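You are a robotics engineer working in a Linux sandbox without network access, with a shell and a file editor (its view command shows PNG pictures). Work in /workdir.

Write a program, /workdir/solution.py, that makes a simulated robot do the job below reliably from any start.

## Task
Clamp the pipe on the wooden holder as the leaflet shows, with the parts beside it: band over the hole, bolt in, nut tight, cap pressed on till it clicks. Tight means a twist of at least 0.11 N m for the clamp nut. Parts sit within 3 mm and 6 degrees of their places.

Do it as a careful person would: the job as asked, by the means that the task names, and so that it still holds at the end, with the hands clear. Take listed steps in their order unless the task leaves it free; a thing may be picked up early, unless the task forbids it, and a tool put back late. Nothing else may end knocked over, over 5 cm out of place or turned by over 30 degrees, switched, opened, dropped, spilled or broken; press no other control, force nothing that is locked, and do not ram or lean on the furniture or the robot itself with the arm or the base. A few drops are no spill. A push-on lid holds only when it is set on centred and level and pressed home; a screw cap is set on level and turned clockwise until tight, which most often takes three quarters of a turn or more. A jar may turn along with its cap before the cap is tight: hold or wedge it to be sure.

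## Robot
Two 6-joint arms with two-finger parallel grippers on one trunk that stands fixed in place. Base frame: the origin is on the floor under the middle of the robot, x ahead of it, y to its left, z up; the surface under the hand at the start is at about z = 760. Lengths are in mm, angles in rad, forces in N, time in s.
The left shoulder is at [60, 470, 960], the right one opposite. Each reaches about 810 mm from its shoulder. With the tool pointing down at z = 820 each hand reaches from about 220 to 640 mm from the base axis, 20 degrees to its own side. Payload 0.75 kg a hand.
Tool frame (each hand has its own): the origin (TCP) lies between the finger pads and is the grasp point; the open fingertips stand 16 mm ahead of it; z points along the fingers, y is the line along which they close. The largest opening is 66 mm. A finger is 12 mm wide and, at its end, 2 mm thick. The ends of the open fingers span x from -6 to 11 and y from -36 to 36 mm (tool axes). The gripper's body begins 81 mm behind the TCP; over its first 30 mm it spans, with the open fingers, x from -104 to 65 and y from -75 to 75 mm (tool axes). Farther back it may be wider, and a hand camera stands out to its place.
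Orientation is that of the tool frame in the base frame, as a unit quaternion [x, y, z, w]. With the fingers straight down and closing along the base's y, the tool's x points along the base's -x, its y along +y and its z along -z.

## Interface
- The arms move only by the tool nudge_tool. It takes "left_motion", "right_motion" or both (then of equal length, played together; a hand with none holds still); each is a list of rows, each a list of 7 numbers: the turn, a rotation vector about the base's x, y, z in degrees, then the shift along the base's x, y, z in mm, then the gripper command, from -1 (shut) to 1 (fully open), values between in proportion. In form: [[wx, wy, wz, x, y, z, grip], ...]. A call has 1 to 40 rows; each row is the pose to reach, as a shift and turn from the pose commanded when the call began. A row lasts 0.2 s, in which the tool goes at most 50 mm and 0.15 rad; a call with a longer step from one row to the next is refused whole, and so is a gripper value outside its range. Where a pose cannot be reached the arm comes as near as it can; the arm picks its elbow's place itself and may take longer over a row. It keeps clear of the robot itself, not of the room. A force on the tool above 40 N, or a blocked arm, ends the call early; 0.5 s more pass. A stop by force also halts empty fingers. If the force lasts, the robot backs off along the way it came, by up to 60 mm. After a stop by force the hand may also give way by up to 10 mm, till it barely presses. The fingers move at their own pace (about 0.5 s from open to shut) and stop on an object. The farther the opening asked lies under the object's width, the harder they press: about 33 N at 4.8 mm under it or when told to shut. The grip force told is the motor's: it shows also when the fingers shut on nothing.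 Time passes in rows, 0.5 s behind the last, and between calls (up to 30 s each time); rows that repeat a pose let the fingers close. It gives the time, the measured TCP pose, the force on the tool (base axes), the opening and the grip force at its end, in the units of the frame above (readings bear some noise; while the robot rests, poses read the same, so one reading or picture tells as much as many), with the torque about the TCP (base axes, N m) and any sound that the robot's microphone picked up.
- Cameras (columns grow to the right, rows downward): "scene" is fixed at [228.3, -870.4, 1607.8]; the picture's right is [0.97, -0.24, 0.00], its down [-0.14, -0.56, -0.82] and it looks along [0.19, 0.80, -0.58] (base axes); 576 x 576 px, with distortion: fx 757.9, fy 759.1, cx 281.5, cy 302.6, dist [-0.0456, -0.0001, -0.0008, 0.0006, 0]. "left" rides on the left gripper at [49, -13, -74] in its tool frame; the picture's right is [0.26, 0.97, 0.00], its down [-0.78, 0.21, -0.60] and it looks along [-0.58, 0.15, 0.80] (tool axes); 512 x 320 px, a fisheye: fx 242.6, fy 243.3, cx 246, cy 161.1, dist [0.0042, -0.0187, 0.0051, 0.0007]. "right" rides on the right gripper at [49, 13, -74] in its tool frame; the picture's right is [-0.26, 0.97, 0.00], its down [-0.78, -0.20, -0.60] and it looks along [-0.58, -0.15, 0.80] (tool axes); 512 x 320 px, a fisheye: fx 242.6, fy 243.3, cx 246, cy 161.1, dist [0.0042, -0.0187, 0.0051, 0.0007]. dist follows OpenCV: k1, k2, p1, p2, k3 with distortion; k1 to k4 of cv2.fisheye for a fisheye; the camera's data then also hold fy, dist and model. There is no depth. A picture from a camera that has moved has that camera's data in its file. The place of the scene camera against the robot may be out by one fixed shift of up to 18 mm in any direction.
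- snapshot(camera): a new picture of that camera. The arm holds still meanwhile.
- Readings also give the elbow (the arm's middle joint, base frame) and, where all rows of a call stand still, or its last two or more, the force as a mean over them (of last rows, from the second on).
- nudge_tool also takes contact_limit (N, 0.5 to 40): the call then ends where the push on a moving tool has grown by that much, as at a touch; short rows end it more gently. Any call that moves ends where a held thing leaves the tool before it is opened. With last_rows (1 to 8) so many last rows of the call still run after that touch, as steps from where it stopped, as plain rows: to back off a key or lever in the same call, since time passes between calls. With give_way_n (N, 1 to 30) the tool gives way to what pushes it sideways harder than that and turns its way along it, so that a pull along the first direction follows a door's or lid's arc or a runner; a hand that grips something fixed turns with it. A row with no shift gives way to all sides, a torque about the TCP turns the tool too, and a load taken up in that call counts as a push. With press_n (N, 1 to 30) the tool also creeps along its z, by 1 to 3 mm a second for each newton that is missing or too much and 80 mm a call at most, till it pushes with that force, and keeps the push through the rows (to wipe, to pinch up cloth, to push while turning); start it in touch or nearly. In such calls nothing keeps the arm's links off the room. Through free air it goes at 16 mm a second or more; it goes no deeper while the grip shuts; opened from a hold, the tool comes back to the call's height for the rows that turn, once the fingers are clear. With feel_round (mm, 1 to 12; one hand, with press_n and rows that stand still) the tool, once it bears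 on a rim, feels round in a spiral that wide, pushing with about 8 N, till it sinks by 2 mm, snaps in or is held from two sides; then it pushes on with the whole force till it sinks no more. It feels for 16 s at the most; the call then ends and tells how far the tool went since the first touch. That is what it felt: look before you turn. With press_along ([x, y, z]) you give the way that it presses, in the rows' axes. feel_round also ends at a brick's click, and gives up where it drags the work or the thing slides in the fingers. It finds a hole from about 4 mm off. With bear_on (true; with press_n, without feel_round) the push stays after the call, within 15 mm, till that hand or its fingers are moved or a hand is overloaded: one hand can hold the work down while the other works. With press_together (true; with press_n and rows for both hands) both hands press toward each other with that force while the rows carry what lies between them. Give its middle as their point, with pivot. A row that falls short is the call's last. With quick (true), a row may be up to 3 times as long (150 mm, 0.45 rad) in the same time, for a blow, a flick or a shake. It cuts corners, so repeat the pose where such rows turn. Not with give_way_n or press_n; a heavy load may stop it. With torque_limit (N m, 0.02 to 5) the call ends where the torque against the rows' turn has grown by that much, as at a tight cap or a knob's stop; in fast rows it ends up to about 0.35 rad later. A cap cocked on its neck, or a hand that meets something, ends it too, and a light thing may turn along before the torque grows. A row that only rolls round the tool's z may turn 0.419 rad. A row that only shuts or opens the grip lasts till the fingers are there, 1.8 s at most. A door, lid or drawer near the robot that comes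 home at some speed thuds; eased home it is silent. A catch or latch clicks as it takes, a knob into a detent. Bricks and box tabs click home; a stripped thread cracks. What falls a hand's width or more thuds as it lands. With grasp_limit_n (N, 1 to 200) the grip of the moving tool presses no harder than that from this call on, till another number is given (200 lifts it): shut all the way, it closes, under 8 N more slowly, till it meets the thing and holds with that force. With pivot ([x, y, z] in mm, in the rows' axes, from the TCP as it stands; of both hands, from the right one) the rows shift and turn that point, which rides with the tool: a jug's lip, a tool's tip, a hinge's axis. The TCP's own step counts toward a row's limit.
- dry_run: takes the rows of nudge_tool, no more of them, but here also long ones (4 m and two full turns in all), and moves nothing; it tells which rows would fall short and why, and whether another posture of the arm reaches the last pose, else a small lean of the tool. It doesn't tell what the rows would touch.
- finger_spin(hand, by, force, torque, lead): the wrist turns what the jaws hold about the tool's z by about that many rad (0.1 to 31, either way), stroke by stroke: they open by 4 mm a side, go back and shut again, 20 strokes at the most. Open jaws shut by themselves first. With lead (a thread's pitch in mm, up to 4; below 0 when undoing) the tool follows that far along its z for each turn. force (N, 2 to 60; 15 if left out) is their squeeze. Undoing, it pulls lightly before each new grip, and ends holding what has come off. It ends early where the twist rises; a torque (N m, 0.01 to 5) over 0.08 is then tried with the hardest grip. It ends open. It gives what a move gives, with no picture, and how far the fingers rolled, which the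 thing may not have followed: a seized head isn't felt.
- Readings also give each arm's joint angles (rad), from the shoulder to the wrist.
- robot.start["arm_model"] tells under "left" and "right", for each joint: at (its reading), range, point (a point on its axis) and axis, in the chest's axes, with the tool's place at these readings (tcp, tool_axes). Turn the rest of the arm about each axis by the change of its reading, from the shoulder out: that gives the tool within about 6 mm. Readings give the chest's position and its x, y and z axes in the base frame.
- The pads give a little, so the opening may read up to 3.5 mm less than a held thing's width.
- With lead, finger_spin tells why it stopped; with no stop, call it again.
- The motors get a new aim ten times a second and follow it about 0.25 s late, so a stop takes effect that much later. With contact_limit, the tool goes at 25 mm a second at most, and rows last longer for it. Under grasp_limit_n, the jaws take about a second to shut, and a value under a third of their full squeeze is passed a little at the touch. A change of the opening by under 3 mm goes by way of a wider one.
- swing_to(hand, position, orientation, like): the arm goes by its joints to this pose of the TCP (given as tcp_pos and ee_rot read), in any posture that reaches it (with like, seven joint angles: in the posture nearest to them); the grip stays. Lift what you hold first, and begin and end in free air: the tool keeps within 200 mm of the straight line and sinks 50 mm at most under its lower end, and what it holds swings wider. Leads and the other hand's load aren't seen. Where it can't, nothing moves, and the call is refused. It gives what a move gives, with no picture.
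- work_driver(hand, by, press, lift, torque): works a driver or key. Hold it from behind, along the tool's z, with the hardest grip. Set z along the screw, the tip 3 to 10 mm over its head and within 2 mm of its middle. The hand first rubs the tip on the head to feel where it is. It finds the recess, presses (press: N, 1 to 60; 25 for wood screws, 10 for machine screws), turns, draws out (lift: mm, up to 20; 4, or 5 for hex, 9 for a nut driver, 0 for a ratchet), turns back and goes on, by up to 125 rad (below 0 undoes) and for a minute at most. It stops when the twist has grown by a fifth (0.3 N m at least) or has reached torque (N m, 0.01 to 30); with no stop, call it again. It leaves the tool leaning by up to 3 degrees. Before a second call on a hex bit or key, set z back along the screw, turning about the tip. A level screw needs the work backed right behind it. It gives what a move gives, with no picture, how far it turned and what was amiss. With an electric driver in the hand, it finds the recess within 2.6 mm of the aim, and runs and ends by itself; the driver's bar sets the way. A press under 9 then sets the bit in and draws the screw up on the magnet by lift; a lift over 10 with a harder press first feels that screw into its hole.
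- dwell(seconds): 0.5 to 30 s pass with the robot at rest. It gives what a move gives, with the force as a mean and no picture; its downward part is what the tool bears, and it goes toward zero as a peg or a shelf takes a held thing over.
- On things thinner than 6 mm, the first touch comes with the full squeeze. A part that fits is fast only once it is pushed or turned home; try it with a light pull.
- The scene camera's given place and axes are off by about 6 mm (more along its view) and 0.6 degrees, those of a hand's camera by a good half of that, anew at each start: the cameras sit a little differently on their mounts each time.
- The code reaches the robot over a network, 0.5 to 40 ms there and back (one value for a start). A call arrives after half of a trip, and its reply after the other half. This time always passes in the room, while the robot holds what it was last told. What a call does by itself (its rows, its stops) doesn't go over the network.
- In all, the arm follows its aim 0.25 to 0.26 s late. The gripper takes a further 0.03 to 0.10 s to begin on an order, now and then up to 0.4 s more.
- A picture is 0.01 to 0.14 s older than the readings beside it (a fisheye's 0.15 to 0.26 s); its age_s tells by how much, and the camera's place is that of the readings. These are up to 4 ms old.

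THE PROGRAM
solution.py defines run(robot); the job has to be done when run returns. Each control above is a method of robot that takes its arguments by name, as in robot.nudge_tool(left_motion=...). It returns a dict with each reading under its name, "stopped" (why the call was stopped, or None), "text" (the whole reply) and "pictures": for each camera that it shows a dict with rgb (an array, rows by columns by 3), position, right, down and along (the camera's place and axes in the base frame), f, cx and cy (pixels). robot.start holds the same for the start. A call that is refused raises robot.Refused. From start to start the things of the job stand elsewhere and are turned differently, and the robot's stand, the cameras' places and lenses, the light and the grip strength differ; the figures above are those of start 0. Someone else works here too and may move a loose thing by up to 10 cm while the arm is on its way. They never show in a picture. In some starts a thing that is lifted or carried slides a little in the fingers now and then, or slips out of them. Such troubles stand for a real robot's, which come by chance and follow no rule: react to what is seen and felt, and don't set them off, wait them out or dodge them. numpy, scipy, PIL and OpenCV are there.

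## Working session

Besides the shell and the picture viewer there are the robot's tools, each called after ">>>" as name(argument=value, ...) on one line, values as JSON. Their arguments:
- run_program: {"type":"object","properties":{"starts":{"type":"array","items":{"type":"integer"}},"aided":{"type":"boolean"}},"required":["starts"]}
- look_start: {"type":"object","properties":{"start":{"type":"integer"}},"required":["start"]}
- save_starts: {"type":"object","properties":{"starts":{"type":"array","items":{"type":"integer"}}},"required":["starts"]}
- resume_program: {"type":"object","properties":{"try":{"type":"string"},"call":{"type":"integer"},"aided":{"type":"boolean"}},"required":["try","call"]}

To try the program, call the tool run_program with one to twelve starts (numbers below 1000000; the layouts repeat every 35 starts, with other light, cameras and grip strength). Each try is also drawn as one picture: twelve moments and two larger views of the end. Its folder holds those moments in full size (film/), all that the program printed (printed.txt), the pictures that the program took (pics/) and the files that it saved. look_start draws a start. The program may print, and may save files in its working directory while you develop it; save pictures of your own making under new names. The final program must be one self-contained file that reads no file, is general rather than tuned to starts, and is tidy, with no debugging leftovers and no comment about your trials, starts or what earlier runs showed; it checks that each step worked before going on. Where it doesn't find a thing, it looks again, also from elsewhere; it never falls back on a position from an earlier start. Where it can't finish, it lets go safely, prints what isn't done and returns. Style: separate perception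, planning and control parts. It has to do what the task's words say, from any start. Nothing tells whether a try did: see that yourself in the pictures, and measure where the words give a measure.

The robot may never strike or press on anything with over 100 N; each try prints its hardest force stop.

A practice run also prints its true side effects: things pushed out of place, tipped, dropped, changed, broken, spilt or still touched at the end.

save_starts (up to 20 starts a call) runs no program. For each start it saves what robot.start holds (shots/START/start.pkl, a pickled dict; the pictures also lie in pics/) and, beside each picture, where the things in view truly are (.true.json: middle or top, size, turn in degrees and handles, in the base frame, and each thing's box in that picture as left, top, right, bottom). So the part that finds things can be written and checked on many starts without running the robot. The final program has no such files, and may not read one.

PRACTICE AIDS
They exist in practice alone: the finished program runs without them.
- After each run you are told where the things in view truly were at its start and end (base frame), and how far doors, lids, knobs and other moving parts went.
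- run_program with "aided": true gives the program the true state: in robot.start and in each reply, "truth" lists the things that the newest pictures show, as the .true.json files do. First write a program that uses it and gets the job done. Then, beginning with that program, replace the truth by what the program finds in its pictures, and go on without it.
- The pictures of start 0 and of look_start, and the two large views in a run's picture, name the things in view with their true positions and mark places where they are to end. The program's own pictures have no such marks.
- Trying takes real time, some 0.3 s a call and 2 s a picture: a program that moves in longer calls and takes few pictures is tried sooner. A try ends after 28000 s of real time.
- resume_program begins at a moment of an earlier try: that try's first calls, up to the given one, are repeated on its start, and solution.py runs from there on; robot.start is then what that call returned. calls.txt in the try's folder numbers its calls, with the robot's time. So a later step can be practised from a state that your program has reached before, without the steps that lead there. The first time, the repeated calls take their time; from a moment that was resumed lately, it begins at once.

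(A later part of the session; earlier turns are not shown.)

```bash
cd /workdir; cat src/m_scout.py; sed -n 1,200p src/n_job.py
```

```text
# ======================================================================================
# Control: moving the cameras to find things
# ======================================================================================

ON_HOLDER = {'band': 0.28, 'bolt': 0.2, 'nut': 0.21, 'cap': 0.28}   # the least support of a part there


class Scout:
    """Finds the things of the job, and finds them again when they are gone."""

    def __init__(self, hands):
        self.hands, self.belief, self.eyes = hands, hands.belief, hands.eyes
        self.shunned = {name: [] for name in LOOSE}   # places that proved wrong

    def on_holder(self, *point):
        return apply(self.belief.at('holder'), point)

    def picture_of(self, point, distance, sides=None, slant=0.0, **way):
        """A picture of a point from the nearer arm, the other one being out of the way."""
        hands = self.hands
        for side in sides or sorted(SIDES, key=lambda s: np.linalg.norm(SHOULDERS[s] - point)):
            hands.planner.booked = {s: [] for s in SIDES}
            hands.park(other_side(side))
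            if hands.view(side, point, distance, bearing=easy_bearing(side, point) + slant, **way):
                return self.eyes.picture(side)
        return None

    def find_holder(self):
        pictures = [self.eyes.picture(side, self.hands.robot.start['pictures'][side]) for side in SIDES]
        further = (self.picture_of(np.array([x, y, TABLE_Z]), 330, slant=slant, dip=50, over=170)
                   for x, slant in ((500, 0), (540, 25), (460, -25)) for y in (120, -20, 260))
        for picture in filter(None, itertools.chain(pictures, further)):
            self.eyes.find_holder(picture)
            if 'holder' in self.belief.known:
                self.eyes.find_leaflet(picture)
                if self.confirm_holder():
                    return
        raise Trouble('the holder was not found')

    def confirm_holder(self):
        """Looks at the holder from several sides, which also tells the errors of both arms."""
        belief, seen = self.belief, 0
        for side, slants in (('left', (20, -30)), ('right', (25, -15))):
            for slant, dip in zip(slants, (50, 38)):
                picture = self.picture_of(self.on_holder(-20, -20, 40), 210, [side], slant, dip=dip, over=90)
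                seen += bool(picture and self.eyes.see(picture, 'holder', 0.3))
                if picture and 'leaflet' in belief.known:
                    self.eyes.see(picture, 'leaflet', 0.38)
                elif picture:
                    self.eyes.find_leaflet(picture)
        if seen < 2:
            belief.drop('holder')
            belief.drop('leaflet')
        return seen >= 2

    def find_leaflet(self):
        for y, slant in ((60, 0), (0, -15), (120, 15)):
            if 'leaflet' not in self.belief.known:
                picture = self.picture_of(self.on_holder(130, y, 70), 370, None, slant, dip=28, over=150)
                if picture:
                    self.eyes.find_leaflet(picture)

    def sweep(self, survey, views):
        """Takes pictures until each open place of a survey is in so many of them."""
        points = survey.open_places()
        for _ in range(4 * views):
            lack = np.maximum(views - survey.views_of(points), 0)
            if (lack > 0).mean() < 0.06 and lack.max(initial=0) < views:
                return
            near = np.linalg.norm(points[:, None] - points, axis=2) < 130
            weights = near[(near @ lack ** 2).argmax()] * lack
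            target = weights @ points / weights.sum()
            slant = (0, 30, -30)[len(survey.pictures) % 3]
            picture = self.picture_of(target, 215, None, slant, dip=62, over=100)
            if picture:
                self.eyes.see(picture, 'holder', 0.33)
                survey.add(picture)
            else:
                points = points[np.linalg.norm(points - target, axis=1) > 60]

    def pick_out(self, survey, names, least, **how):
        """Takes in the parts that a survey shows well enough; of look-alikes, the surest first."""
        found = {name: survey.find(name, self.shunned[name], **how) for name in names}
        while found:
            name = max(found, key=lambda name: found[name][0])
            worth, at = found.pop(name)
            if worth < least:
                return
            self.eyes.on_table(name, at, 4, 8)
            for other, (worth, there) in found.items():
                if worth > least and np.linalg.norm(there[:2, 3] - at[:2, 3]) < 35:
                    found[other] = survey.find(other, self.shunned[other], **how)

    def search(self, names, near=None, ways=slice(None)):
        """Finds parts on the table: round a place first, then all over, with ever more views."""
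        known = self.belief.known
        known.difference_update(names)
        regions = [(self.on_holder(-30, -95, 0), (190, 290), ((2, 0.52), (3, 0.47), (5, 0.42)))]
        if near is not None:
            regions.insert(0, (near, (140, 140), ((2, 0.52), (3, 0.5))))
        for middle, reach, rounds in regions:
            survey = Survey(self.belief, middle, reach)
            for views, least in rounds:
                self.sweep(survey, views)
                for group in (('band',), ('cap',), ('socket', 'bolt', 'nut')):
                    self.pick_out(survey, [name for name in group if name in names and name not in known],
                                  least, ways=ways, count=2 * views)
                if known.issuperset(names):
                    return survey
        for name in names:
            self.shunned[name] = []
        return survey

    def look_round(self):
        self.find_holder()
        self.find_leaflet()
        self.hands.chooser.bare = self.search(LOOSE, ways=slice(0, 1)).bare_wood()

    def inspect(self, name):
        """Looks closely at a part from several sides; tells whether it is where it was thought."""
        belief, eyes = self.belief, self.eyes
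        for slant in {'bolt': (0, 40, -40), 'nut': (0, 30)}.get(name, (0,)):
            picture = self.picture_of(belief.at(name)[:3, 3] + 6 * Z, 145, None, slant, dip=50, over=45)
            if picture is None:
                continue
            if name == 'nut':
                eyes.find_flats(picture)
            if not eyes.see(picture, name, SURE[name]):
                return False
        return True

    def locate(self, name):
        """Makes sure of a loose part's place, searching for it if need be."""
        belief = self.belief
        for _ in range(5):
            if name in belief.known and self.inspect(name):
                return
            near = belief.at(name)[:3, 3] if name in belief.slots else None
            if name in belief.known:
                self.shunned[name].append(near[:2])
            self.search([name], near)
            if name not in belief.known:
                break
        raise Trouble(f'the {name} was not found')

    def review(self, names):
        """Looks at the holder from several sides; tells for each part whether it is on it."""
        supports = {name: [] for name in ON_HOLDER if name in names}
        for slant in (0, 35, -35) if names else ():
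            picture = self.picture_of(self.on_holder(-25, -25, 55), 160, None, slant, dip=55, over=70)
            if picture and self.eyes.see(picture, 'holder'):
                for name, found in supports.items():
                    found.append(self.eyes.find_mounted([picture], name))
        return {name: np.mean(found) > ON_HOLDER[name] for name, found in supports.items() if found}

# ======================================================================================
# The job
# ======================================================================================

AWAY = {'band': -Y, 'bolt': -X, 'nut': Z, 'cap': -Y}   # how each part comes off the holder again
WATCH = {   # what the other hand looks at: the point, the dip, and the bearings of left and right
    'band': ((0, PIPE_END + 10, PIPE_Z), 30, (-45, 30)),
    'bolt': ((-45, -20, 45), 20, (-40, 60)),
    'nut': ((BOLT_X, 0, 62), 20, (-40, 60)),
    'cap': ((0, PIPE_END, PIPE_Z), 30, (-45, 30)),
}
HOOK_Y = -38.5   # the band's slot is beside the block here, and its far prong still rests on it


class Fitting:
    """A part in one hand on its way to its place, while the other hand's camera watches.

    Places are poses of the part in the holder's frame.
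    """

    def __init__(self, hands, side, name, turn_of_part):
        self.hands, self.belief, self.eyes = hands, hands.belief, hands.eyes
        self.side, self.arm, self.name, self.turn = side, hands.arms[side], name, turn_of_part
        self.watched, self.in_plain_view = False, True

    @property
    def at(self):
        return self.belief.at(self.name, 'holder') @ inverse(self.turn)

    @property
    def nose(self):
        """The point of the part that goes in first, in the tool frame."""
        return (self.belief.at(self.name, self.side) @ MOUTHS.get(self.name, np.eye(4)))[:3, 3]

    def tool(self, place):
        return self.hands.held_at(self.side, self.belief.at('holder') @ place @ self.turn)

    def approach(self, place):
        self.hands.make_way(self.side, [self.tool(p) for p in (place, *WORK[self.name])])
        self.hands.go(self.side, self.tool(place))
        self.look()

    def watch(self):
        point, dip, bearings = WATCH[self.name]
        side = other_side(self.side)
        self.watched = self.hands.view(side, apply(self.belief.at('holder'), point), 175,
                                       bearing=bearings[SIDES.index(side)], dip=dip, stiffness=2)

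    def move(self, places, pace, **how):
        tools = [self.tool(place) for place in np.reshape(places, (-1, 4, 4))]
        if not self.arm.line(tools, pace, **{'rest': 1, **how}):
            raise Trouble(f'the {self.name} ran into something')

    def step(self, place, within=1.0, pace=1.5):
        if not self.arm.step(self.tool(place), within, self.nose, pace, rest=1):
            raise Trouble(f'the {self.name} ran into something')

    def settle(self, place, within):
        self.arm.settle(self.tool(place), within, self.nose)

    def look(self):
        """Takes pictures, and follows the holder, the band on it and the held part in them."""
        eyes, held = self.eyes, self.arm.holding
        pictures = [eyes.picture(side) for side in [self.side] + [other_side(self.side)] * self.watched]
        for picture in pictures:
            eyes.see(picture, 'holder')
        if 'band' in self.belief.mounted and held != 'band':
            eyes.find_band_on_pipe(pictures)
        if held:
            eyes.see_held(pictures, held, self.in_plain_view)
        return pictures

    def back_out(self):
        away = AWAY[self.name]
        way = away @ (WORK[self.name][0][:3, 3] - self.at[:3, 3])
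        if way > -5:
            self.arm.relax()
            self.move(pose((way + 5) * away) @ self.at, 4)

    def leave(self, opening, way=45.0):
        """Lets go of the part, which now is on the holder, and looks at it from a little way off."""
        self.hands.let_go(self.side, opening)
        self.belief.mounted.add(self.name)
        self.hands.back_off(self.side, way)
        return self.look()


class Job:
    """The four steps of the leaflet, each of which checks its work and can be tried again."""

    def __init__(self, robot):
        self.hands = Hands(robot)
        self.belief, self.eyes, self.scout = self.hands.belief, self.hands.eyes, Scout(self.hands)
        self.steps = {'band': self.fit_band, 'bolt': self.fit_bolt, 'nut': self.fit_nut, 'cap': self.fit_cap}
        self.done, self.work, self.clicked = set(), None, False

    def place_of(self, name):
        return self.belief.at(name, 'holder')

    @property
    def band_y(self):
        return self.place_of('band')[1, 3]

    @property
    def band_roll(self):
        return roll_of(self.place_of('band'))

    def fetch(self, name):
        """Gets a part into a hand that can bring it to its place."""
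        hands, chooser, mounted = self.hands, self.hands.chooser, name in self.belief.mounted
        for _ in range(2 if mounted else 8):
            if not mounted:
                self.scout.locate(name)
            plan = chooser.plan(name, direct=mounted)
            if plan is None:
                raise Trouble(f'no arm can bring the {name} to its place')
            side, grasp, alike, stop = plan
            self.belief.reframe(name, alike)
            if not hands.pick(side, name, grasp):
                continue
            if not mounted:
                hands.lift(side)
            if stop is not None:
                hands.put_down(side, stop)
                continue
            turn_of_part = chooser.turn_as_mounted(name) if mounted else chooser.turn_at_work(side, name, grasp)
            if turn_of_part is not None:
                self.work = Fitting(hands, side, name, turn_of_part)
                return self.work
            hands.lay_aside(side)
        raise Trouble(f'the {name} did not get into the right hand')

    def slip_on(self, work):
        """Hooks a part's upper lip over the pipe's end, levels the part and pushes it on."""
        def place(*how):
            return on_pipe(work.name, *how)

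        work.approach(place(-18, 5, NOSE))
        work.watch()
        for _ in range(4):
            work.look()
            work.move(place(-9, 5, NOSE), 4)
            work.look()
            work.settle(place(-7, 5, NOSE), (1, 2.5, 1.5))
            work.move([place(2.5, 5, NOSE), place(4.5, -3, NOSE), place(9, -2, 4), place(16, -0.5)],
                      2, touching=True)
            work.look()
            if depth_on_pipe(work.name, work.at) > 9:
                return
            work.move(place(-12, 5, NOSE), 4, touching=True)
        raise Trouble(f'the {work.name} did not go onto the pipe')

    # ---- the band ----

    def fit_band(self):
        work = self.fetch('band')
        if 'band' in self.belief.mounted:
            work.watch()
        else:
            self.slip_on(work)
            self.belief.mounted.add('band')
        work.move(pose((0, max(self.band_y, -55), PIPE_Z - 0.5)) @ spin(Y, 2 * DEG), 5, touching=True)
        y = 0.0
        for _ in range(5):
            work.look()
            if abs(self.band_y) < 1.3:
                break
            y -= 0.8 * self.band_y * (self.band_y > -20)
            work.move(pose((0, y, PIPE_Z - 0.5)), 5, touching=True, rest=2)
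        work.leave(45)
        if abs(self.band_y) > 2.7 or self.band_roll < DROOP - 6:
            raise Trouble('the band is not over the hole')

    # ---- the bolt ----
    # The loose band's lower lug lies on the block, so that the bolt's head cannot get under it
    # there. The band is therefore pushed to the block's edge, hooked from below, and brought back.

    def fit_bolt(self):
        work = self.fetch('bolt')
        if 'bolt' in self.belief.mounted:
            work.in_plain_view = False
            work.watch()
            work.move(pose(2 * Z) @ work.at, 1.5)
            self.square_neck(work)
        else:
            work.approach(pose((-43, self.band_y + 28, 82)))
            work.watch()
            self.shove_band(work)
            self.hook_band(work)
        self.carry_band(work)
        self.seat_bolt(work)

    def watch_band(self, work):
        work.look()
        if self.band_roll < DROOP - 10:
            raise Trouble('the band has fallen off the block')

    def shove_band(self, work):
        work.move([pose((-41, self.band_y + 28, z)) for z in (70, 45)], 6)
```

```bash
cd /workdir; sed -n 200,440p src/n_job.py; cat hooks.py
```

```text
        work.move([pose((-41, self.band_y + 28, z)) for z in (70, 45)], 6)
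        work.look()
        work.settle(pose((-41, self.band_y + 28, 43)), (2, 4, 1.5))
        if self.band_y > -25:
            work.move(pose((-41, -13, 43)), 4, rest=2)
            self.watch_band(work)
        for _ in range(6):
            if self.band_y < HOOK_Y + 1.7:
                return
            y = min(work.at[1, 3], self.band_y + 20.4) + HOOK_Y + 0.3 - self.band_y
            work.step(pose((-41, y, 43)), (2, 1, 2))
            self.watch_band(work)
        raise Trouble('the band did not slide')

    def hook_band(self, work):
        """Brings the bolt's head up under the lower lug, and its neck into the slot."""
        def place(x, z=None):
            grip = apply(self.belief.at(work.side, 'bolt'), BOLT_PAD)[2]
            return pose((x, np.clip(self.band_y, HOOK_Y - 3, HOOK_Y), z or 42 - grip / 2))

        y = self.band_y
        work.move([pose(p) for p in ((-43, y + 27, 43), (-66, y + 27, 44))], 6)
        for _ in range(3):
            work.move([pose((-66, HOOK_Y - 2, 44)), pose(-2 * Y) @ place(-65), pose(-Y) @ place(-61)], 5)
            self.watch_band(work)
            work.settle(place(-60), (2, 1, 1))
            work.step(place(-50))
            self.watch_band(work)
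            work.step(pose((-49, self.band_y, 40.5)), (1, 1, 2))
            self.watch_band(work)
            if self.band_roll > DROOP + 3:
                work.in_plain_view = False
                work.step(pose((-41.5, self.band_y, 40.5)))
                self.watch_band(work)
                if work.at[0, 3] > -45:
                    return
            work.move([pose((x, HOOK_Y + 1.5, 42)) for x in (work.at[0, 3], -66)], 3)
            work.in_plain_view = True
            self.watch_band(work)
        raise Trouble('the bolt did not get under the lug')

    def square_neck(self, work):
        """Turns the bolt to and fro, so that the slot's sides set its neck square in the fingers."""
        work.move([work.at @ spin(Z, angle * DEG) for angle in (9, -9, 0)], 5)
        self.watch_band(work)

    def carry_band(self, work):
        for _ in range(5):
            x, y = min(work.at[0, 3], BOLT_X - 3), work.at[1, 3] - self.band_y
            if abs(self.band_y) > 10:
                work.move([pose((x, work.at[1, 3], 41.5)), pose((x, y - 1, 41.5))], 3)
            else:
                work.settle(pose((x, y, BOLT_Z + 1.3)), (2, 1, 0.9))
            self.watch_band(work)
            if abs(self.band_y) < 1.3 and abs(work.at[2, 3] - BOLT_Z - 1.3) < 1.2:
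                return
        if abs(self.band_y) > 2.7:
            raise Trouble('the band did not come along with the bolt')

    def seat_bolt(self, work):
        y = work.at[1, 3] - self.band_y
        work.step(pose((BOLT_X - 2.5, y, BOLT_Z + 1.3)))
        if work.at[0, 3] < BOLT_X - 5:
            self.square_neck(work)
        work.step(pose((BOLT_X + 1, y, BOLT_Z + 1)))
        work.step(pose((min(BOLT_X + 0.5, work.at[0, 3] + 1), y, BOLT_Z - 0.5)), (1, 1, 1.5), 1)
        from_above = work.leave(24, 32)[:1]
        if self.eyes.find_bolt_in_slot(from_above) < ON_HOLDER['bolt']:
            raise Trouble('the bolt is not in the slot')
        if self.place_of('bolt')[0, 3] < BOLT_X - 6 or abs(self.band_y) > 5:
            raise Trouble('the bolt is not home')

    # ---- the nut ----

    def fit_nut(self):
        spanner = self.reach_for_nut() if 'nut' in self.belief.mounted else self.start_nut(self.fetch('nut'))
        spanner.tighten()
        spanner.true_up()
        self.hands.back_off(spanner.arm.side, 32)
        self.eyes.find_nut_on_bolt(spanner.work.look()[:1], [NUT_SEAT])
        if abs(self.band_y) > 2.7 or self.place_of('nut')[0, 3] < BOLT_X - 2.7:
            raise Trouble('the tight nut is not in its place')

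    def reach_for_nut(self):
        """Brings an open hand over the nut, which is on the bolt already."""
        height = min(self.place_of('nut')[2, 3], NUT_SEAT + 3)
        spanner = min((Spanner(Fitting(self.hands, side, 'nut', np.eye(4)), height) for side in SIDES),
                      key=lambda spanner: spanner.lean)
        self.work = work = spanner.work
        spanner.book()
        work.arm.set_gap(NUT_GAP, 1)
        self.hands.go(work.side, spanner.stance(30))
        work.watch()
        self.eyes.find_nut_on_bolt(work.look()[:1])
        flats = turn(Z * wrap(yaw_of(self.belief.at('nut')), FLAT)) @ DOWN
        work.arm.line(spanner.stance(16, flats), 4)
        work.arm.settle(spanner.stance(15, flats), (1.2, 1.2, 3))
        work.arm.step(spanner.stance(1, flats), (1, 1, 2), pace=3)
        spanner.loosen()
        return spanner

    def start_nut(self, work):
        """Sets the nut on the bolt and turns it; if it has caught, it lifts the band's lugs."""
        def place(height, beside=0.0):
            x, y, _ = self.place_of('bolt')[:3, 3]
            return pose((x + beside, y, BOLT_Z + BOLT_H + height))

        spanner = Spanner(work)
        work.approach(place(25))
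        work.in_plain_view = False
        spanner.book()
        work.watch()
        for beside in (0, 0, -2.5, 2, -5):
            work.move(place(11, beside), 4)
            work.look()
            work.settle(place(6, beside), (1.5, 1.5, 1.5))
            work.look()
            work.settle(place(5, beside), (0.8, 0.8, 2.5))
            work.step(place(-4, beside), (0.7, 0.7, 3))
            work.arm.roll(FLAT)
            work.turn = spin(Z, yaw_of(self.place_of('nut')))
            work.step(pose(7 * Z) @ work.at, (1, 1, 2))
            work.look()
            if self.band_roll > 5:
                break
            work.move([place(14), place(14) @ spin(Z, FLAT)], 6)
            work.turn = spin(Z, yaw_of(self.place_of('nut')))
        else:
            raise Trouble('the nut did not catch the thread')
        work.step(pose((BOLT_X, work.at[1, 3] - self.band_y, THREAD_START - 0.5)))
        work.arm.unhand()
        self.belief.mounted.add('nut')
        spanner.release()
        return spanner

    # ---- the cap ----

    def fit_cap(self):
        work = self.fetch('cap')
        work.arm.heard = ''
        if 'cap' in self.belief.mounted:
            work.watch()
        else:
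            self.slip_on(work)
        work.move(on_pipe('cap', CAP_DEPTH + 2, -0.3), 2, touching=True, rest=2)
        self.press_cap(work)
        if not self.eyes.find_cap_on_pipe(work.leave(50, 60)) or not self.cap_is_home():
            raise Trouble('the cap is not home')

    def press_cap(self, work):
        along = self.belief.at('holder')[:3, 1]
        for force in (11, 18, 24, 31, 38, None):
            self.clicked = any(sound in work.arm.heard for sound in ('snap', 'click'))
            if self.clicked:
                return
            if force:
                work.arm.push(force * along, self.belief.at('cap')[:3, 3])
        raise Trouble('the cap did not click')

    def cap_is_home(self):
        return self.clicked and depth_on_pipe('cap', self.place_of('cap')) > CAP_DEPTH - 3

    # ---- the whole ----

    def free_hands(self):
        """Sets down or lets go of what the hands hold, and brings them out of the way."""
        hands, work = self.hands, self.work
        for side, arm in hands.arms.items():
            if arm.holding and arm.holding not in self.belief.mounted:
                if work and work.name == arm.holding:
                    work.back_out()
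                hands.lay_aside(side)
            elif arm.holding:
                hands.let_go(side, arm.gap + 14)
            elif arm.gap < NUT_GAP - 2:
                arm.set_gap(NUT_GAP)
            if hands.planner.room(side, arm.tool)[0] < 12:
                hands.back_off(side)
        hands.planner.booked = {side: [] for side in SIDES}
        for side in SIDES:
            hands.park(side)

    def take_stock(self, name):
        """After a step went wrong: sees what is on the holder, and which steps still stand."""
        belief, doubtful = self.belief, {}
        if name in belief.mounted or name in belief.slots and name not in belief.known \
                and min(np.linalg.norm((self.place_of(name) - at)[:3, 3]) for at in WORK[name]) < 40:
            doubtful[name] = self.place_of(name)
        if self.work and name == 'nut' and name not in belief.mounted:
            doubtful['bolt'] = self.place_of('bolt')
        self.work = None
        for part, there in self.scout.review(belief.mounted.union(doubtful)).items():
            if there:
                belief.mounted.add(part)
            elif part in doubtful:
                belief.put(part, 'holder', doubtful[part], spread(30, 30))
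                belief.drop(part)
        self.done &= belief.mounted
        if 'band' in self.done and self.band_roll < DROOP - 10:
            self.done.discard('band')
        if 'cap' in belief.mounted and self.cap_is_home():
            self.done.add('cap')

    def missing(self):
        return [name for name in self.steps if name not in self.done]

    def run(self):
        failed = None
        for _ in range(12):
            name = failed
            try:
                if failed:
                    self.free_hands()
                if self.hands.chooser.bare is None:
                    self.scout.look_round()
                elif failed:
                    self.take_stock(failed)
                for name in self.missing():
                    self.steps[name]()
                    self.done.add(name)
                    self.work = None
                break
            except Trouble as trouble:
                print(f'Setback: {trouble}.')
                failed = name or 'band'
        self.finish()

    def finish(self):
        for _ in range(3):
            try:
                self.free_hands()
                break
            except Trouble as trouble:
                print(f'Setback: {trouble}.')
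        print('Not done: ' + ', '.join(self.missing()) + '.' if self.missing() else 'The pipe is clamped.')


def run(robot):
    Job(robot).run()
# ---------------- dev hooks ----------------
import pickle as _pk, copy as _copy, time as _time, json as _json, traceback as _tb, resource as _res
np.set_printoptions(precision=2,suppress=True,linewidth=200)
import builtins as _bi
_logf=open('log.txt','w');_picf=open('pics.stream','wb');_callf=open('calls.stream','wb')
def print(*a,**k): _bi.print(*a,**k,file=_logf); _logf.flush()
def _dump(f,x): _pk.dump(x,f);f.flush()
_CAP=650
class _Cap(Exception): pass
_D=dict(grip={},truth={},fresh=set(),calls=0,wall={},H=None,t0=_time.time(),lay=None,moved={})
_NAMES=dict(band='steel band clamp',bolt='short carriage bolt',nut='clamp nut',cap='white end cap',socket='tall socket',leaflet='clamp leaflet')
_BACK={v:k for k,v in _NAMES.items()}
def _v(v,f='%.1f'): return '('+' '.join(f%x for x in v)+')'
def _tw(t): d=twist_of(t); return _v(d[:3])+_v(d[3:]/DEG)
def _slim(rep): return {a:b for a,b in rep.items() if a not in('pictures','truth','text')}
class _Robot:
    def __init__(s,r):
        _dump(_callf,('start',{},_slim(r.start),0)); s._r=r; s.start=r.start; s.Refused=r.Refused; s._note(r.start)
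        if 'nut' in _D['truth']:
            HT=_json.load(open('/workdir/holder_true.json'))
            for k in HT:
                tt=[t for c in('scene','left','right') for t in _json.load(open(f'/workdir/shots/{k}/pics/000_{c}.true.json'))['things'] if t['name']=='clamp nut']
                if np.allclose(tt[0]['centre'],_D['truth']['nut']['centre'],atol=1.5): _D['lay']=int(k);_D['H']=np.r_[HT[k][:2],760];print('LAYOUT',k,HT[k][:2])
    def _note(s,rep):
        if rep.get('truth') is not None: _D['fresh']=set()
        for t in rep.get('truth',[]) or []:
            n=_BACK.get(t['name'],t['name']);o=_D['truth'].get(n);B=_D.get('B')
            if o and B and np.linalg.norm(np.subtract(o['centre'],t['centre']))>8 and n not in _D['grip'] and B.parents.get(n)=='holder' and n not in B.mounted: print('  MOVED',n,o['centre'],'->',t['centre'],t['yaw'],t['tilt'],'at #%d'%_D['calls'])
            _D['truth'][n]=t;_D['fresh'].add(n)
            if B and B.parents.get(n) not in SIDES: _D['grip'].pop(n,None)
    def __getattr__(s,k):
        f=getattr(s._r,k)
        def g(**kw):
            if _D['calls']>=_CAP: raise _Cap()
            _D['calls']+=1;t=_time.time()
            rep=f(**kw); t=_time.time()-t; s._note(rep); _dump(_callf,(k,kw,_slim(rep),t))
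            w=_D['wall'].setdefault(k,[0,0]);w[0]+=1;w[1]+=t
            head=' '.join(l for l in rep['text'].split('\n') if not l.startswith(('time_s','left_','right_','chest')) and 'joints allow a turn' not in l and 'stops so far' not in l)
            if k!='snapshot' and (rep['stopped'] or head): print('  #%d %s: %s'%(_D['calls'],k,head[:200].replace('\n',' ')))
            return rep
        return g
_MID=dict(band=(-16,0,0),bolt=(0,0,15),nut=(0,0,4.15),cap=(0,0,13.5),socket=(0,0,32),leaflet=(0,0,94))
def _state(B,n):
    h=B.at(n,'holder');c=apply(h,_MID[n]);x=_v(h[:3,3])
    x+=' r%.1f y%.0f'%(roll_of(h),yaw_of(h)/DEG) if n=='band' else ' t%.0f y%.0f'%(np.arccos(np.clip(h[2,2],-1,1))/DEG,yaw_of(h)/DEG)
    if n in _D['fresh'] and _D['H'] is not None:
        t=_D['truth'][n];x+=' E'+_v(c-(t['centre']-_D['H']))+' T t%d y%d'%(t['tilt'],t['yaw']+90*(n in('band','nut','leaflet')))
    if B.parents[n] in SIDES and n in _D['grip']: x+=' slip'+_v(twist_of(inverse(_D['grip'][n])@B.at(n,B.parents[n]))*[1,1,1,57,57,57],'%.0f')
    return x
def _lean(B): return dict(B.__dict__,cov=None)
_pic0=Eyes.picture
def _picture(self,side,data=None):
    _D['B']=self.belief
    data=data or self.robot.snapshot(camera=side)['pictures'][side]
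    p=_pic0(self,side,data); p.no=_D['calls']; p.key=(p.no,side); p.fits={}
    _dump(_picf,dict(kind='pic',key=p.key,no=p.no,side=side,data=dict(data,rgb=cv2.imencode('.png',np.asarray(data['rgb']))[1]),gap=self.arms[side].gap,gaps={s:a.gap for s,a in self.arms.items()},holding={s:a.holding for s,a in self.arms.items()},before=self.belief.__dict__,truth={k:_D['truth'][k] for k in _D['fresh']},H=_D['H'],where=[f.name for f in _tb.extract_stack()[-9:-1]]))
    return p
Eyes.picture=_picture
_fit0=Eyes.fit
def _fit(self,picture,name,*a,**k):
    f=_fit0(self,picture,name,*a,**k); picture.fits[name]=f; return f
Eyes.fit=_fit
_see0=Eyes.see
def _see(self,picture,name,*a,**k):
    pre=self.belief.at(name,picture.camera); ok=_see0(self,picture,name,*a,**k); f=picture.fits[name]
    d=twist_of(inverse(pre)@self.belief.at(name,picture.camera));B=self.belief
    if name!='holder' or not ok or np.linalg.norm(d[:3])>2.5: print('  #%d %s %s %s %.2f n%d d%.1f/%.0f %s'%(picture.no,picture.side[0],name,'ok' if ok else 'NO',f.support,f.count,np.linalg.norm(d[:3]),np.linalg.norm(d[3:])/DEG,'' if name=='holder' else _state(B,name)))
    _dump(_picf,dict(kind='see',key=picture.key,name=name,fit=f.__dict__,after=_lean(B))); return ok
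Eyes.see=_see
_hang0=Belief.hang
def _hang(self,name,parent):
    _hang0(self,name,parent)
    if parent in SIDES: _D['grip'][name]=self.at(name,parent)
Belief.hang=_hang
def _wrap(cls,k,show,before=None):
    f=getattr(cls,k)
    def g(self,*a,**kw):
        if before: print('%s #%d t%.0f'%(before(self,*a,**kw),_D['calls'],_time.time()-_D['t0']))
        n=_D['calls'];r=f(self,*a,**kw);t=show and show(self,r,_D['calls']-n,*a,**kw)
        if t: print('  #%d %s %s'%(_D['calls'],k,t))
        return r
    setattr(cls,k,g)
def _F(s): return ' F'+_v(s.reply[s.side+'_contact_force'],'%.0f')
def _err(s,goal):
    m=s.miss(np.reshape(goal,(-1,4,4))[-1])
    return _v(-m[:3])+_v(-m[3:]/DEG)+_F(s)
def _tip(s): return _v(apply(s.belief.at(s.side,'holder'),(0,0,TIP_Z)))
_wrap(Arm,'settle',lambda s,r,n,goal,*a,**k:'%s %s n%d q2 %.2f %s'%(s.side[0],r,n,s.q[2],_err(s,goal)) if n>0 else '')
_wrap(Arm,'step',lambda s,r,n,goal,*a,**k:'%s %s tip%s'%(s.side[0],_err(s,goal),_tip(s)) if k.get('rest') or len(a)>3 else '')
_wrap(Arm,'line',lambda s,r,n,goal,*a,**k:'%s %s tip%s'%(s.side[0],_err(s,goal),_tip(s)) if k.get('touching') or (s.holding and (a[:1] or [20])[0]<=6) else '')
_wrap(Arm,'set_gap',lambda s,r,n,gap,*a,**k:'%s %.1f f %.1f'%(s.side[0],r,s.reply[s.side+'_finger_force']) if gap==0 or abs(r-gap)>2 else '')
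_wrap(Arm,'roll',lambda s,r,n,a,*b,**k:'%.0f %s q5 %.3f lag %.0f M %.2f gap %.1f tip%s'%(a/DEG,r,s.q[5],1000*s.lead[5],s.twist,s.gap,_tip(s))+_F(s))
_wrap(Arm,'push',lambda s,r,n,f,*a,**k:'%s%s tip%s lead%s'%(_v(f,'%.0f'),_F(s),_tip(s),_v(s.lead*1000,'%.0f')))
_wrap(Survey,'find',lambda s,r,n,name,*a,**k:'%s %.2f %s n%d'%(name,r[0],None if r[1] is None else (_v((s.belief.at(None,'holder')@r[1])[:3,3],'%.0f'),'T',name in _D['truth'] and _D['H'] is not None and _v(_D['truth'][name]['centre']-_D['H'],'%.0f')),len(s.pictures)))
_wrap(Chooser,'plan',lambda s,r,n,name,*a,**k:'%s %s'%(name,r and (r[0],GRASPS[name].index(r[1]),r[3] is not None and _v((s.belief.at(None,'holder')@r[3])[:3,3],'%.0f'))))
_wrap(Scout,'review',lambda s,r,n,*a,**k:str(r))
for _c,_ks in ((Job,'fit_band fit_bolt fit_nut fit_cap free_hands take_stock slip_on shove_band hook_band carry_band seat_bolt start_nut press_cap reach_for_nut square_neck'),(Scout,'look_round search inspect'),(Hands,'pick put_down lay_aside'),(Spanner,'tighten wrench true_up loosen'),(Fitting,'leave back_out')):
    for _k in _ks.split():
        _wrap(_c,_k,None,lambda s,*a,_k=_k,**k:_k.upper()+' '+' '.join(x for x in a if isinstance(x,str)))
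_run0=run
def run(robot):
    try: _run0(_Robot(robot))
    except _Cap: print('CAPPED')
    except Exception: print(_tb.format_exc());raise
    finally:
        print('END calls',_D['calls'],'wall %.0f cpu %.0f mem %.0f'%(_time.time()-_D['t0'],_time.process_time(),_res.getrusage(0).ru_maxrss/1024),{k:(v[0],round(v[1])) for k,v in _D['wall'].items()})
```

```bash
cd /workdir; cat tmp/ed1.py; cp -r src tmp/src_021; cat tmp/g1.py; grep -n "TRUE_UP" -A28 runs/021_start14/log.txt | cut -c1-170 | head -70
```

```text
import re
def sub(f,a,b,n=1):
    p='/workdir/src/'+f;s=open(p).read()
    assert s.count(a)>=1,(f,a)
    assert n==0 or s.count(a)==n,(f,a,s.count(a))
    open(p,'w').write(s.replace(a,b))
def cut(f,a,b,new=''):
    """replace from the start of a up to (not including) b; b None = end of file"""
    p='/workdir/src/'+f;s=open(p).read()
    assert s.count(a)==1,(f,a,s.count(a))
    i=s.index(a);j=len(s) if b is None else s.index(b,i+1)
    open(p,'w').write(s[:i]+new+s[j:])
import sys;sys.path.insert(0,'/workdir')
from dev import *
class R0: pass
H=json.load(open('/workdir/holder_true.json'));LF=json.load(open('/workdir/leaflet_true.json'))
NAMES={'band':'steel band clamp','bolt':'short carriage bolt','nut':'clamp nut','cap':'white end cap','socket':'tall socket'}
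def true_pose(n,t):
    at=pose((*t['centre'][:2],TABLE_Z))@spin(Z,(t['yaw']+90*(n in('band','leaflet','nut')))*DEG)
    if n=='leaflet': return at
    at=at@RESTS[n][0][0]
    if n=='band': at[:2,3]+=16*at[:2,0]
    return at
def world(s):
    r=R0();r.start=pickle.load(open(f'/workdir/shots/{s}/start.pkl','rb'))
    B=Belief();A={k:Arm(r,B,k) for k in SIDES};P=Planner(B,A);C=Chooser(B,P)
    T={t['name']:t for c in('scene','left','right') for t in json.load(open(f'/workdir/shots/{s}/pics/000_{c}.true.json'))['things']}
    B.put('holder',None,pose((*H[s][:2],TABLE_Z)),np.eye(6))
    for n,w in NAMES.items(): B.put(n,None,true_pose(n,T[w]),np.eye(6))
    B.put('leaflet',None,true_pose('leaflet',T['clamp leaflet']) if 'clamp leaflet' in T else B.at('holder')@pose((*LF[s][:2],0))@spin(Z,LF[s][2]),np.eye(6))
    C.bare=lambda p:np.minimum(p[:,0]-(H[s][0]-200),p[:,1]+400)
    return B,A,P,C
if __name__=='__main__':
  for s in (sys.argv[1:] or H):
    B,A,P,C=world(s);o='%2s %s'%(s,np.round(H[s][:2]));t0=time.time()
    for n in('band','bolt','nut','cap'):
        o+=' |'
        for k in range(4):
            p=C.plan(n)
            if p is None: o+=' NONE';break
            side,g,al,stop=p;B.reframe(n,al);tool=B.at(n)@g.at
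            o+=' %s%d q%.2f'%(side[0],GRASPS[n].index(g),solve(side,tool)[2])
            if stop is None:
                c,al=C.at_work(side,n,g);o+=' w%.2f c%.1f'%(solve(side,B.at('holder')@WORK[n]@al@g.at)[:,2].min(),c)
                B.put(n,None,B.at('holder')@WORK[n][-1],np.eye(6));break
            o+=' >%s%s'%((stop[:2,3]-H[s][:2]).round().astype(int),'' if stop[2,2]>.9 else 'LYING' if stop[2,2]>-.5 else 'UP');B.put(n,None,stop,np.eye(6))
    print(o,'%.0fs'%(time.time()-t0),flush=True)
257:TRUE_UP  #291 t1013
258-  #292 set_gap l 13.9 f 25.2
259-  #293 step l (0.1 5.1 0.1)(-0.4 -0.6 1.0) F(-1 2 -0) tip(-34.2 4.4 60.7)
260-  #294 l band ok 0.22 n112 d0.4/1 (0.0 4.4 49.3) r3.3 y-0 E(1.4 0.1 0.3) T t0 y-1
261-  #295 r band ok 0.33 n205 d0.1/2 (0.1 4.4 49.4) r1.7 y-0 E(1.4 0.2 -0.1) T t0 y-1
262-  #296 step l (-0.0 2.5 0.2)(-0.8 0.1 0.2) F(0 0 0) tip(-34.0 2.3 60.8)
263-  #297 l band ok 0.29 n113 d0.3/1 (0.0 2.1 49.3) r1.4 y0 E(1.3 -0.2 -0.3) T t0 y-1
264-  #298 r band ok 0.36 n207 d0.1/0 (0.1 2.1 49.4) r1.4 y0 E(1.4 -0.2 -0.2) T t0 y-1
265-  #299 step l (0.0 1.5 -0.0)(-0.4 0.1 0.3) F(4 -3 0) tip(-33.9 1.7 60.7)
266-  #300 l band ok 0.26 n114 d0.3/2 (0.0 1.8 49.3) r0.6 y0 E(1.3 -0.5 -0.5) T t0 y-1
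267-  #301 r band ok 0.35 n205 d0.1/1 (0.1 1.7 49.3) r1.8 y0 E(1.4 -0.7 -0.2) T t0 y-1
268-  #302 step l (-0.1 1.7 -0.0)(-0.0 -0.0 0.0) F(3 -2 -2) tip(-34.0 1.7 60.8)
269-  #303 l band ok 0.27 n113 d0.1/2 (0.0 1.6 49.3) r0.9 y-0 E(1.3 -0.7 -0.4) T t0 y-1
270-  #304 r band ok 0.36 n206 d0.1/1 (0.0 1.6 49.3) r1.8 y0 E(1.4 -0.8 -0.2) T t0 y-1
271-  #306 l band ok 0.30 n140 d0.4/2 (0.2 1.4 49.3) r0.2 y0 E(1.5 -0.9 -0.6) T t0 y0
272-  #307 r band ok 0.35 n204 d0.1/1 (0.2 1.3 49.3) r1.1 y0 E(1.5 -1.1 -0.4) T t0 y0
273-  #309 l band ok 0.30 n143 d0.6/0 (-0.0 1.8 49.3) r3.0 y-0 E(1.3 -0.4 0.2) T t0 y0
274-  #310 r band ok 0.38 n210 d0.0/1 (-0.0 1.9 49.3) r2.0 y-0 E(1.3 -0.4 -0.1) T t0 y0
275-  #309 l nut ok 0.26 n60 d0.9/1 (-34.0 1.4 57.9) t2 y30 E(1.4 -1.0 1.0) T t0 y146
276-FIT_CAP  #310 t1053
277-INSPECT cap #310 t1053
278-  #313 r cap ok 0.56 n65 d1.9/0 (-152.6 -232.9 0.7) t0 y2 E(-0.4 -3.2 1.2) T t0 y133
279-  #313 plan cap ('left', 4, False)
280-PICK left cap #313 t1065
281-  #318 l cap ok 0.47 n66 d2.8/0 (-152.7 -231.3 0.7) t0 y17 E(-0.5 -1.7 1.2) T t0 y133
282-  #320 l cap ok 0.30 n66 d0.6/0 (-152.6 -231.2 0.7) t0 y17 E(-0.3 -1.6 1.2) T t0 y133
283-  #323 l cap NO 0.25 n65 d0.0/0 (-152.6 -231.2 0.7) t0 y17 E(-0.3 -1.6 1.2) T t0 y133
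284-  #326 settle l True n3 q2 0.98 (-0.5 0.4 -2.2)(0.2 -0.4 0.5) F(2 -7 -2)
285-  #327 step l (-1.5 0.2 1.1)(0.2 -1.1 0.5) F(-0 1 3) tip(-147.5 -229.1 15.5)
```

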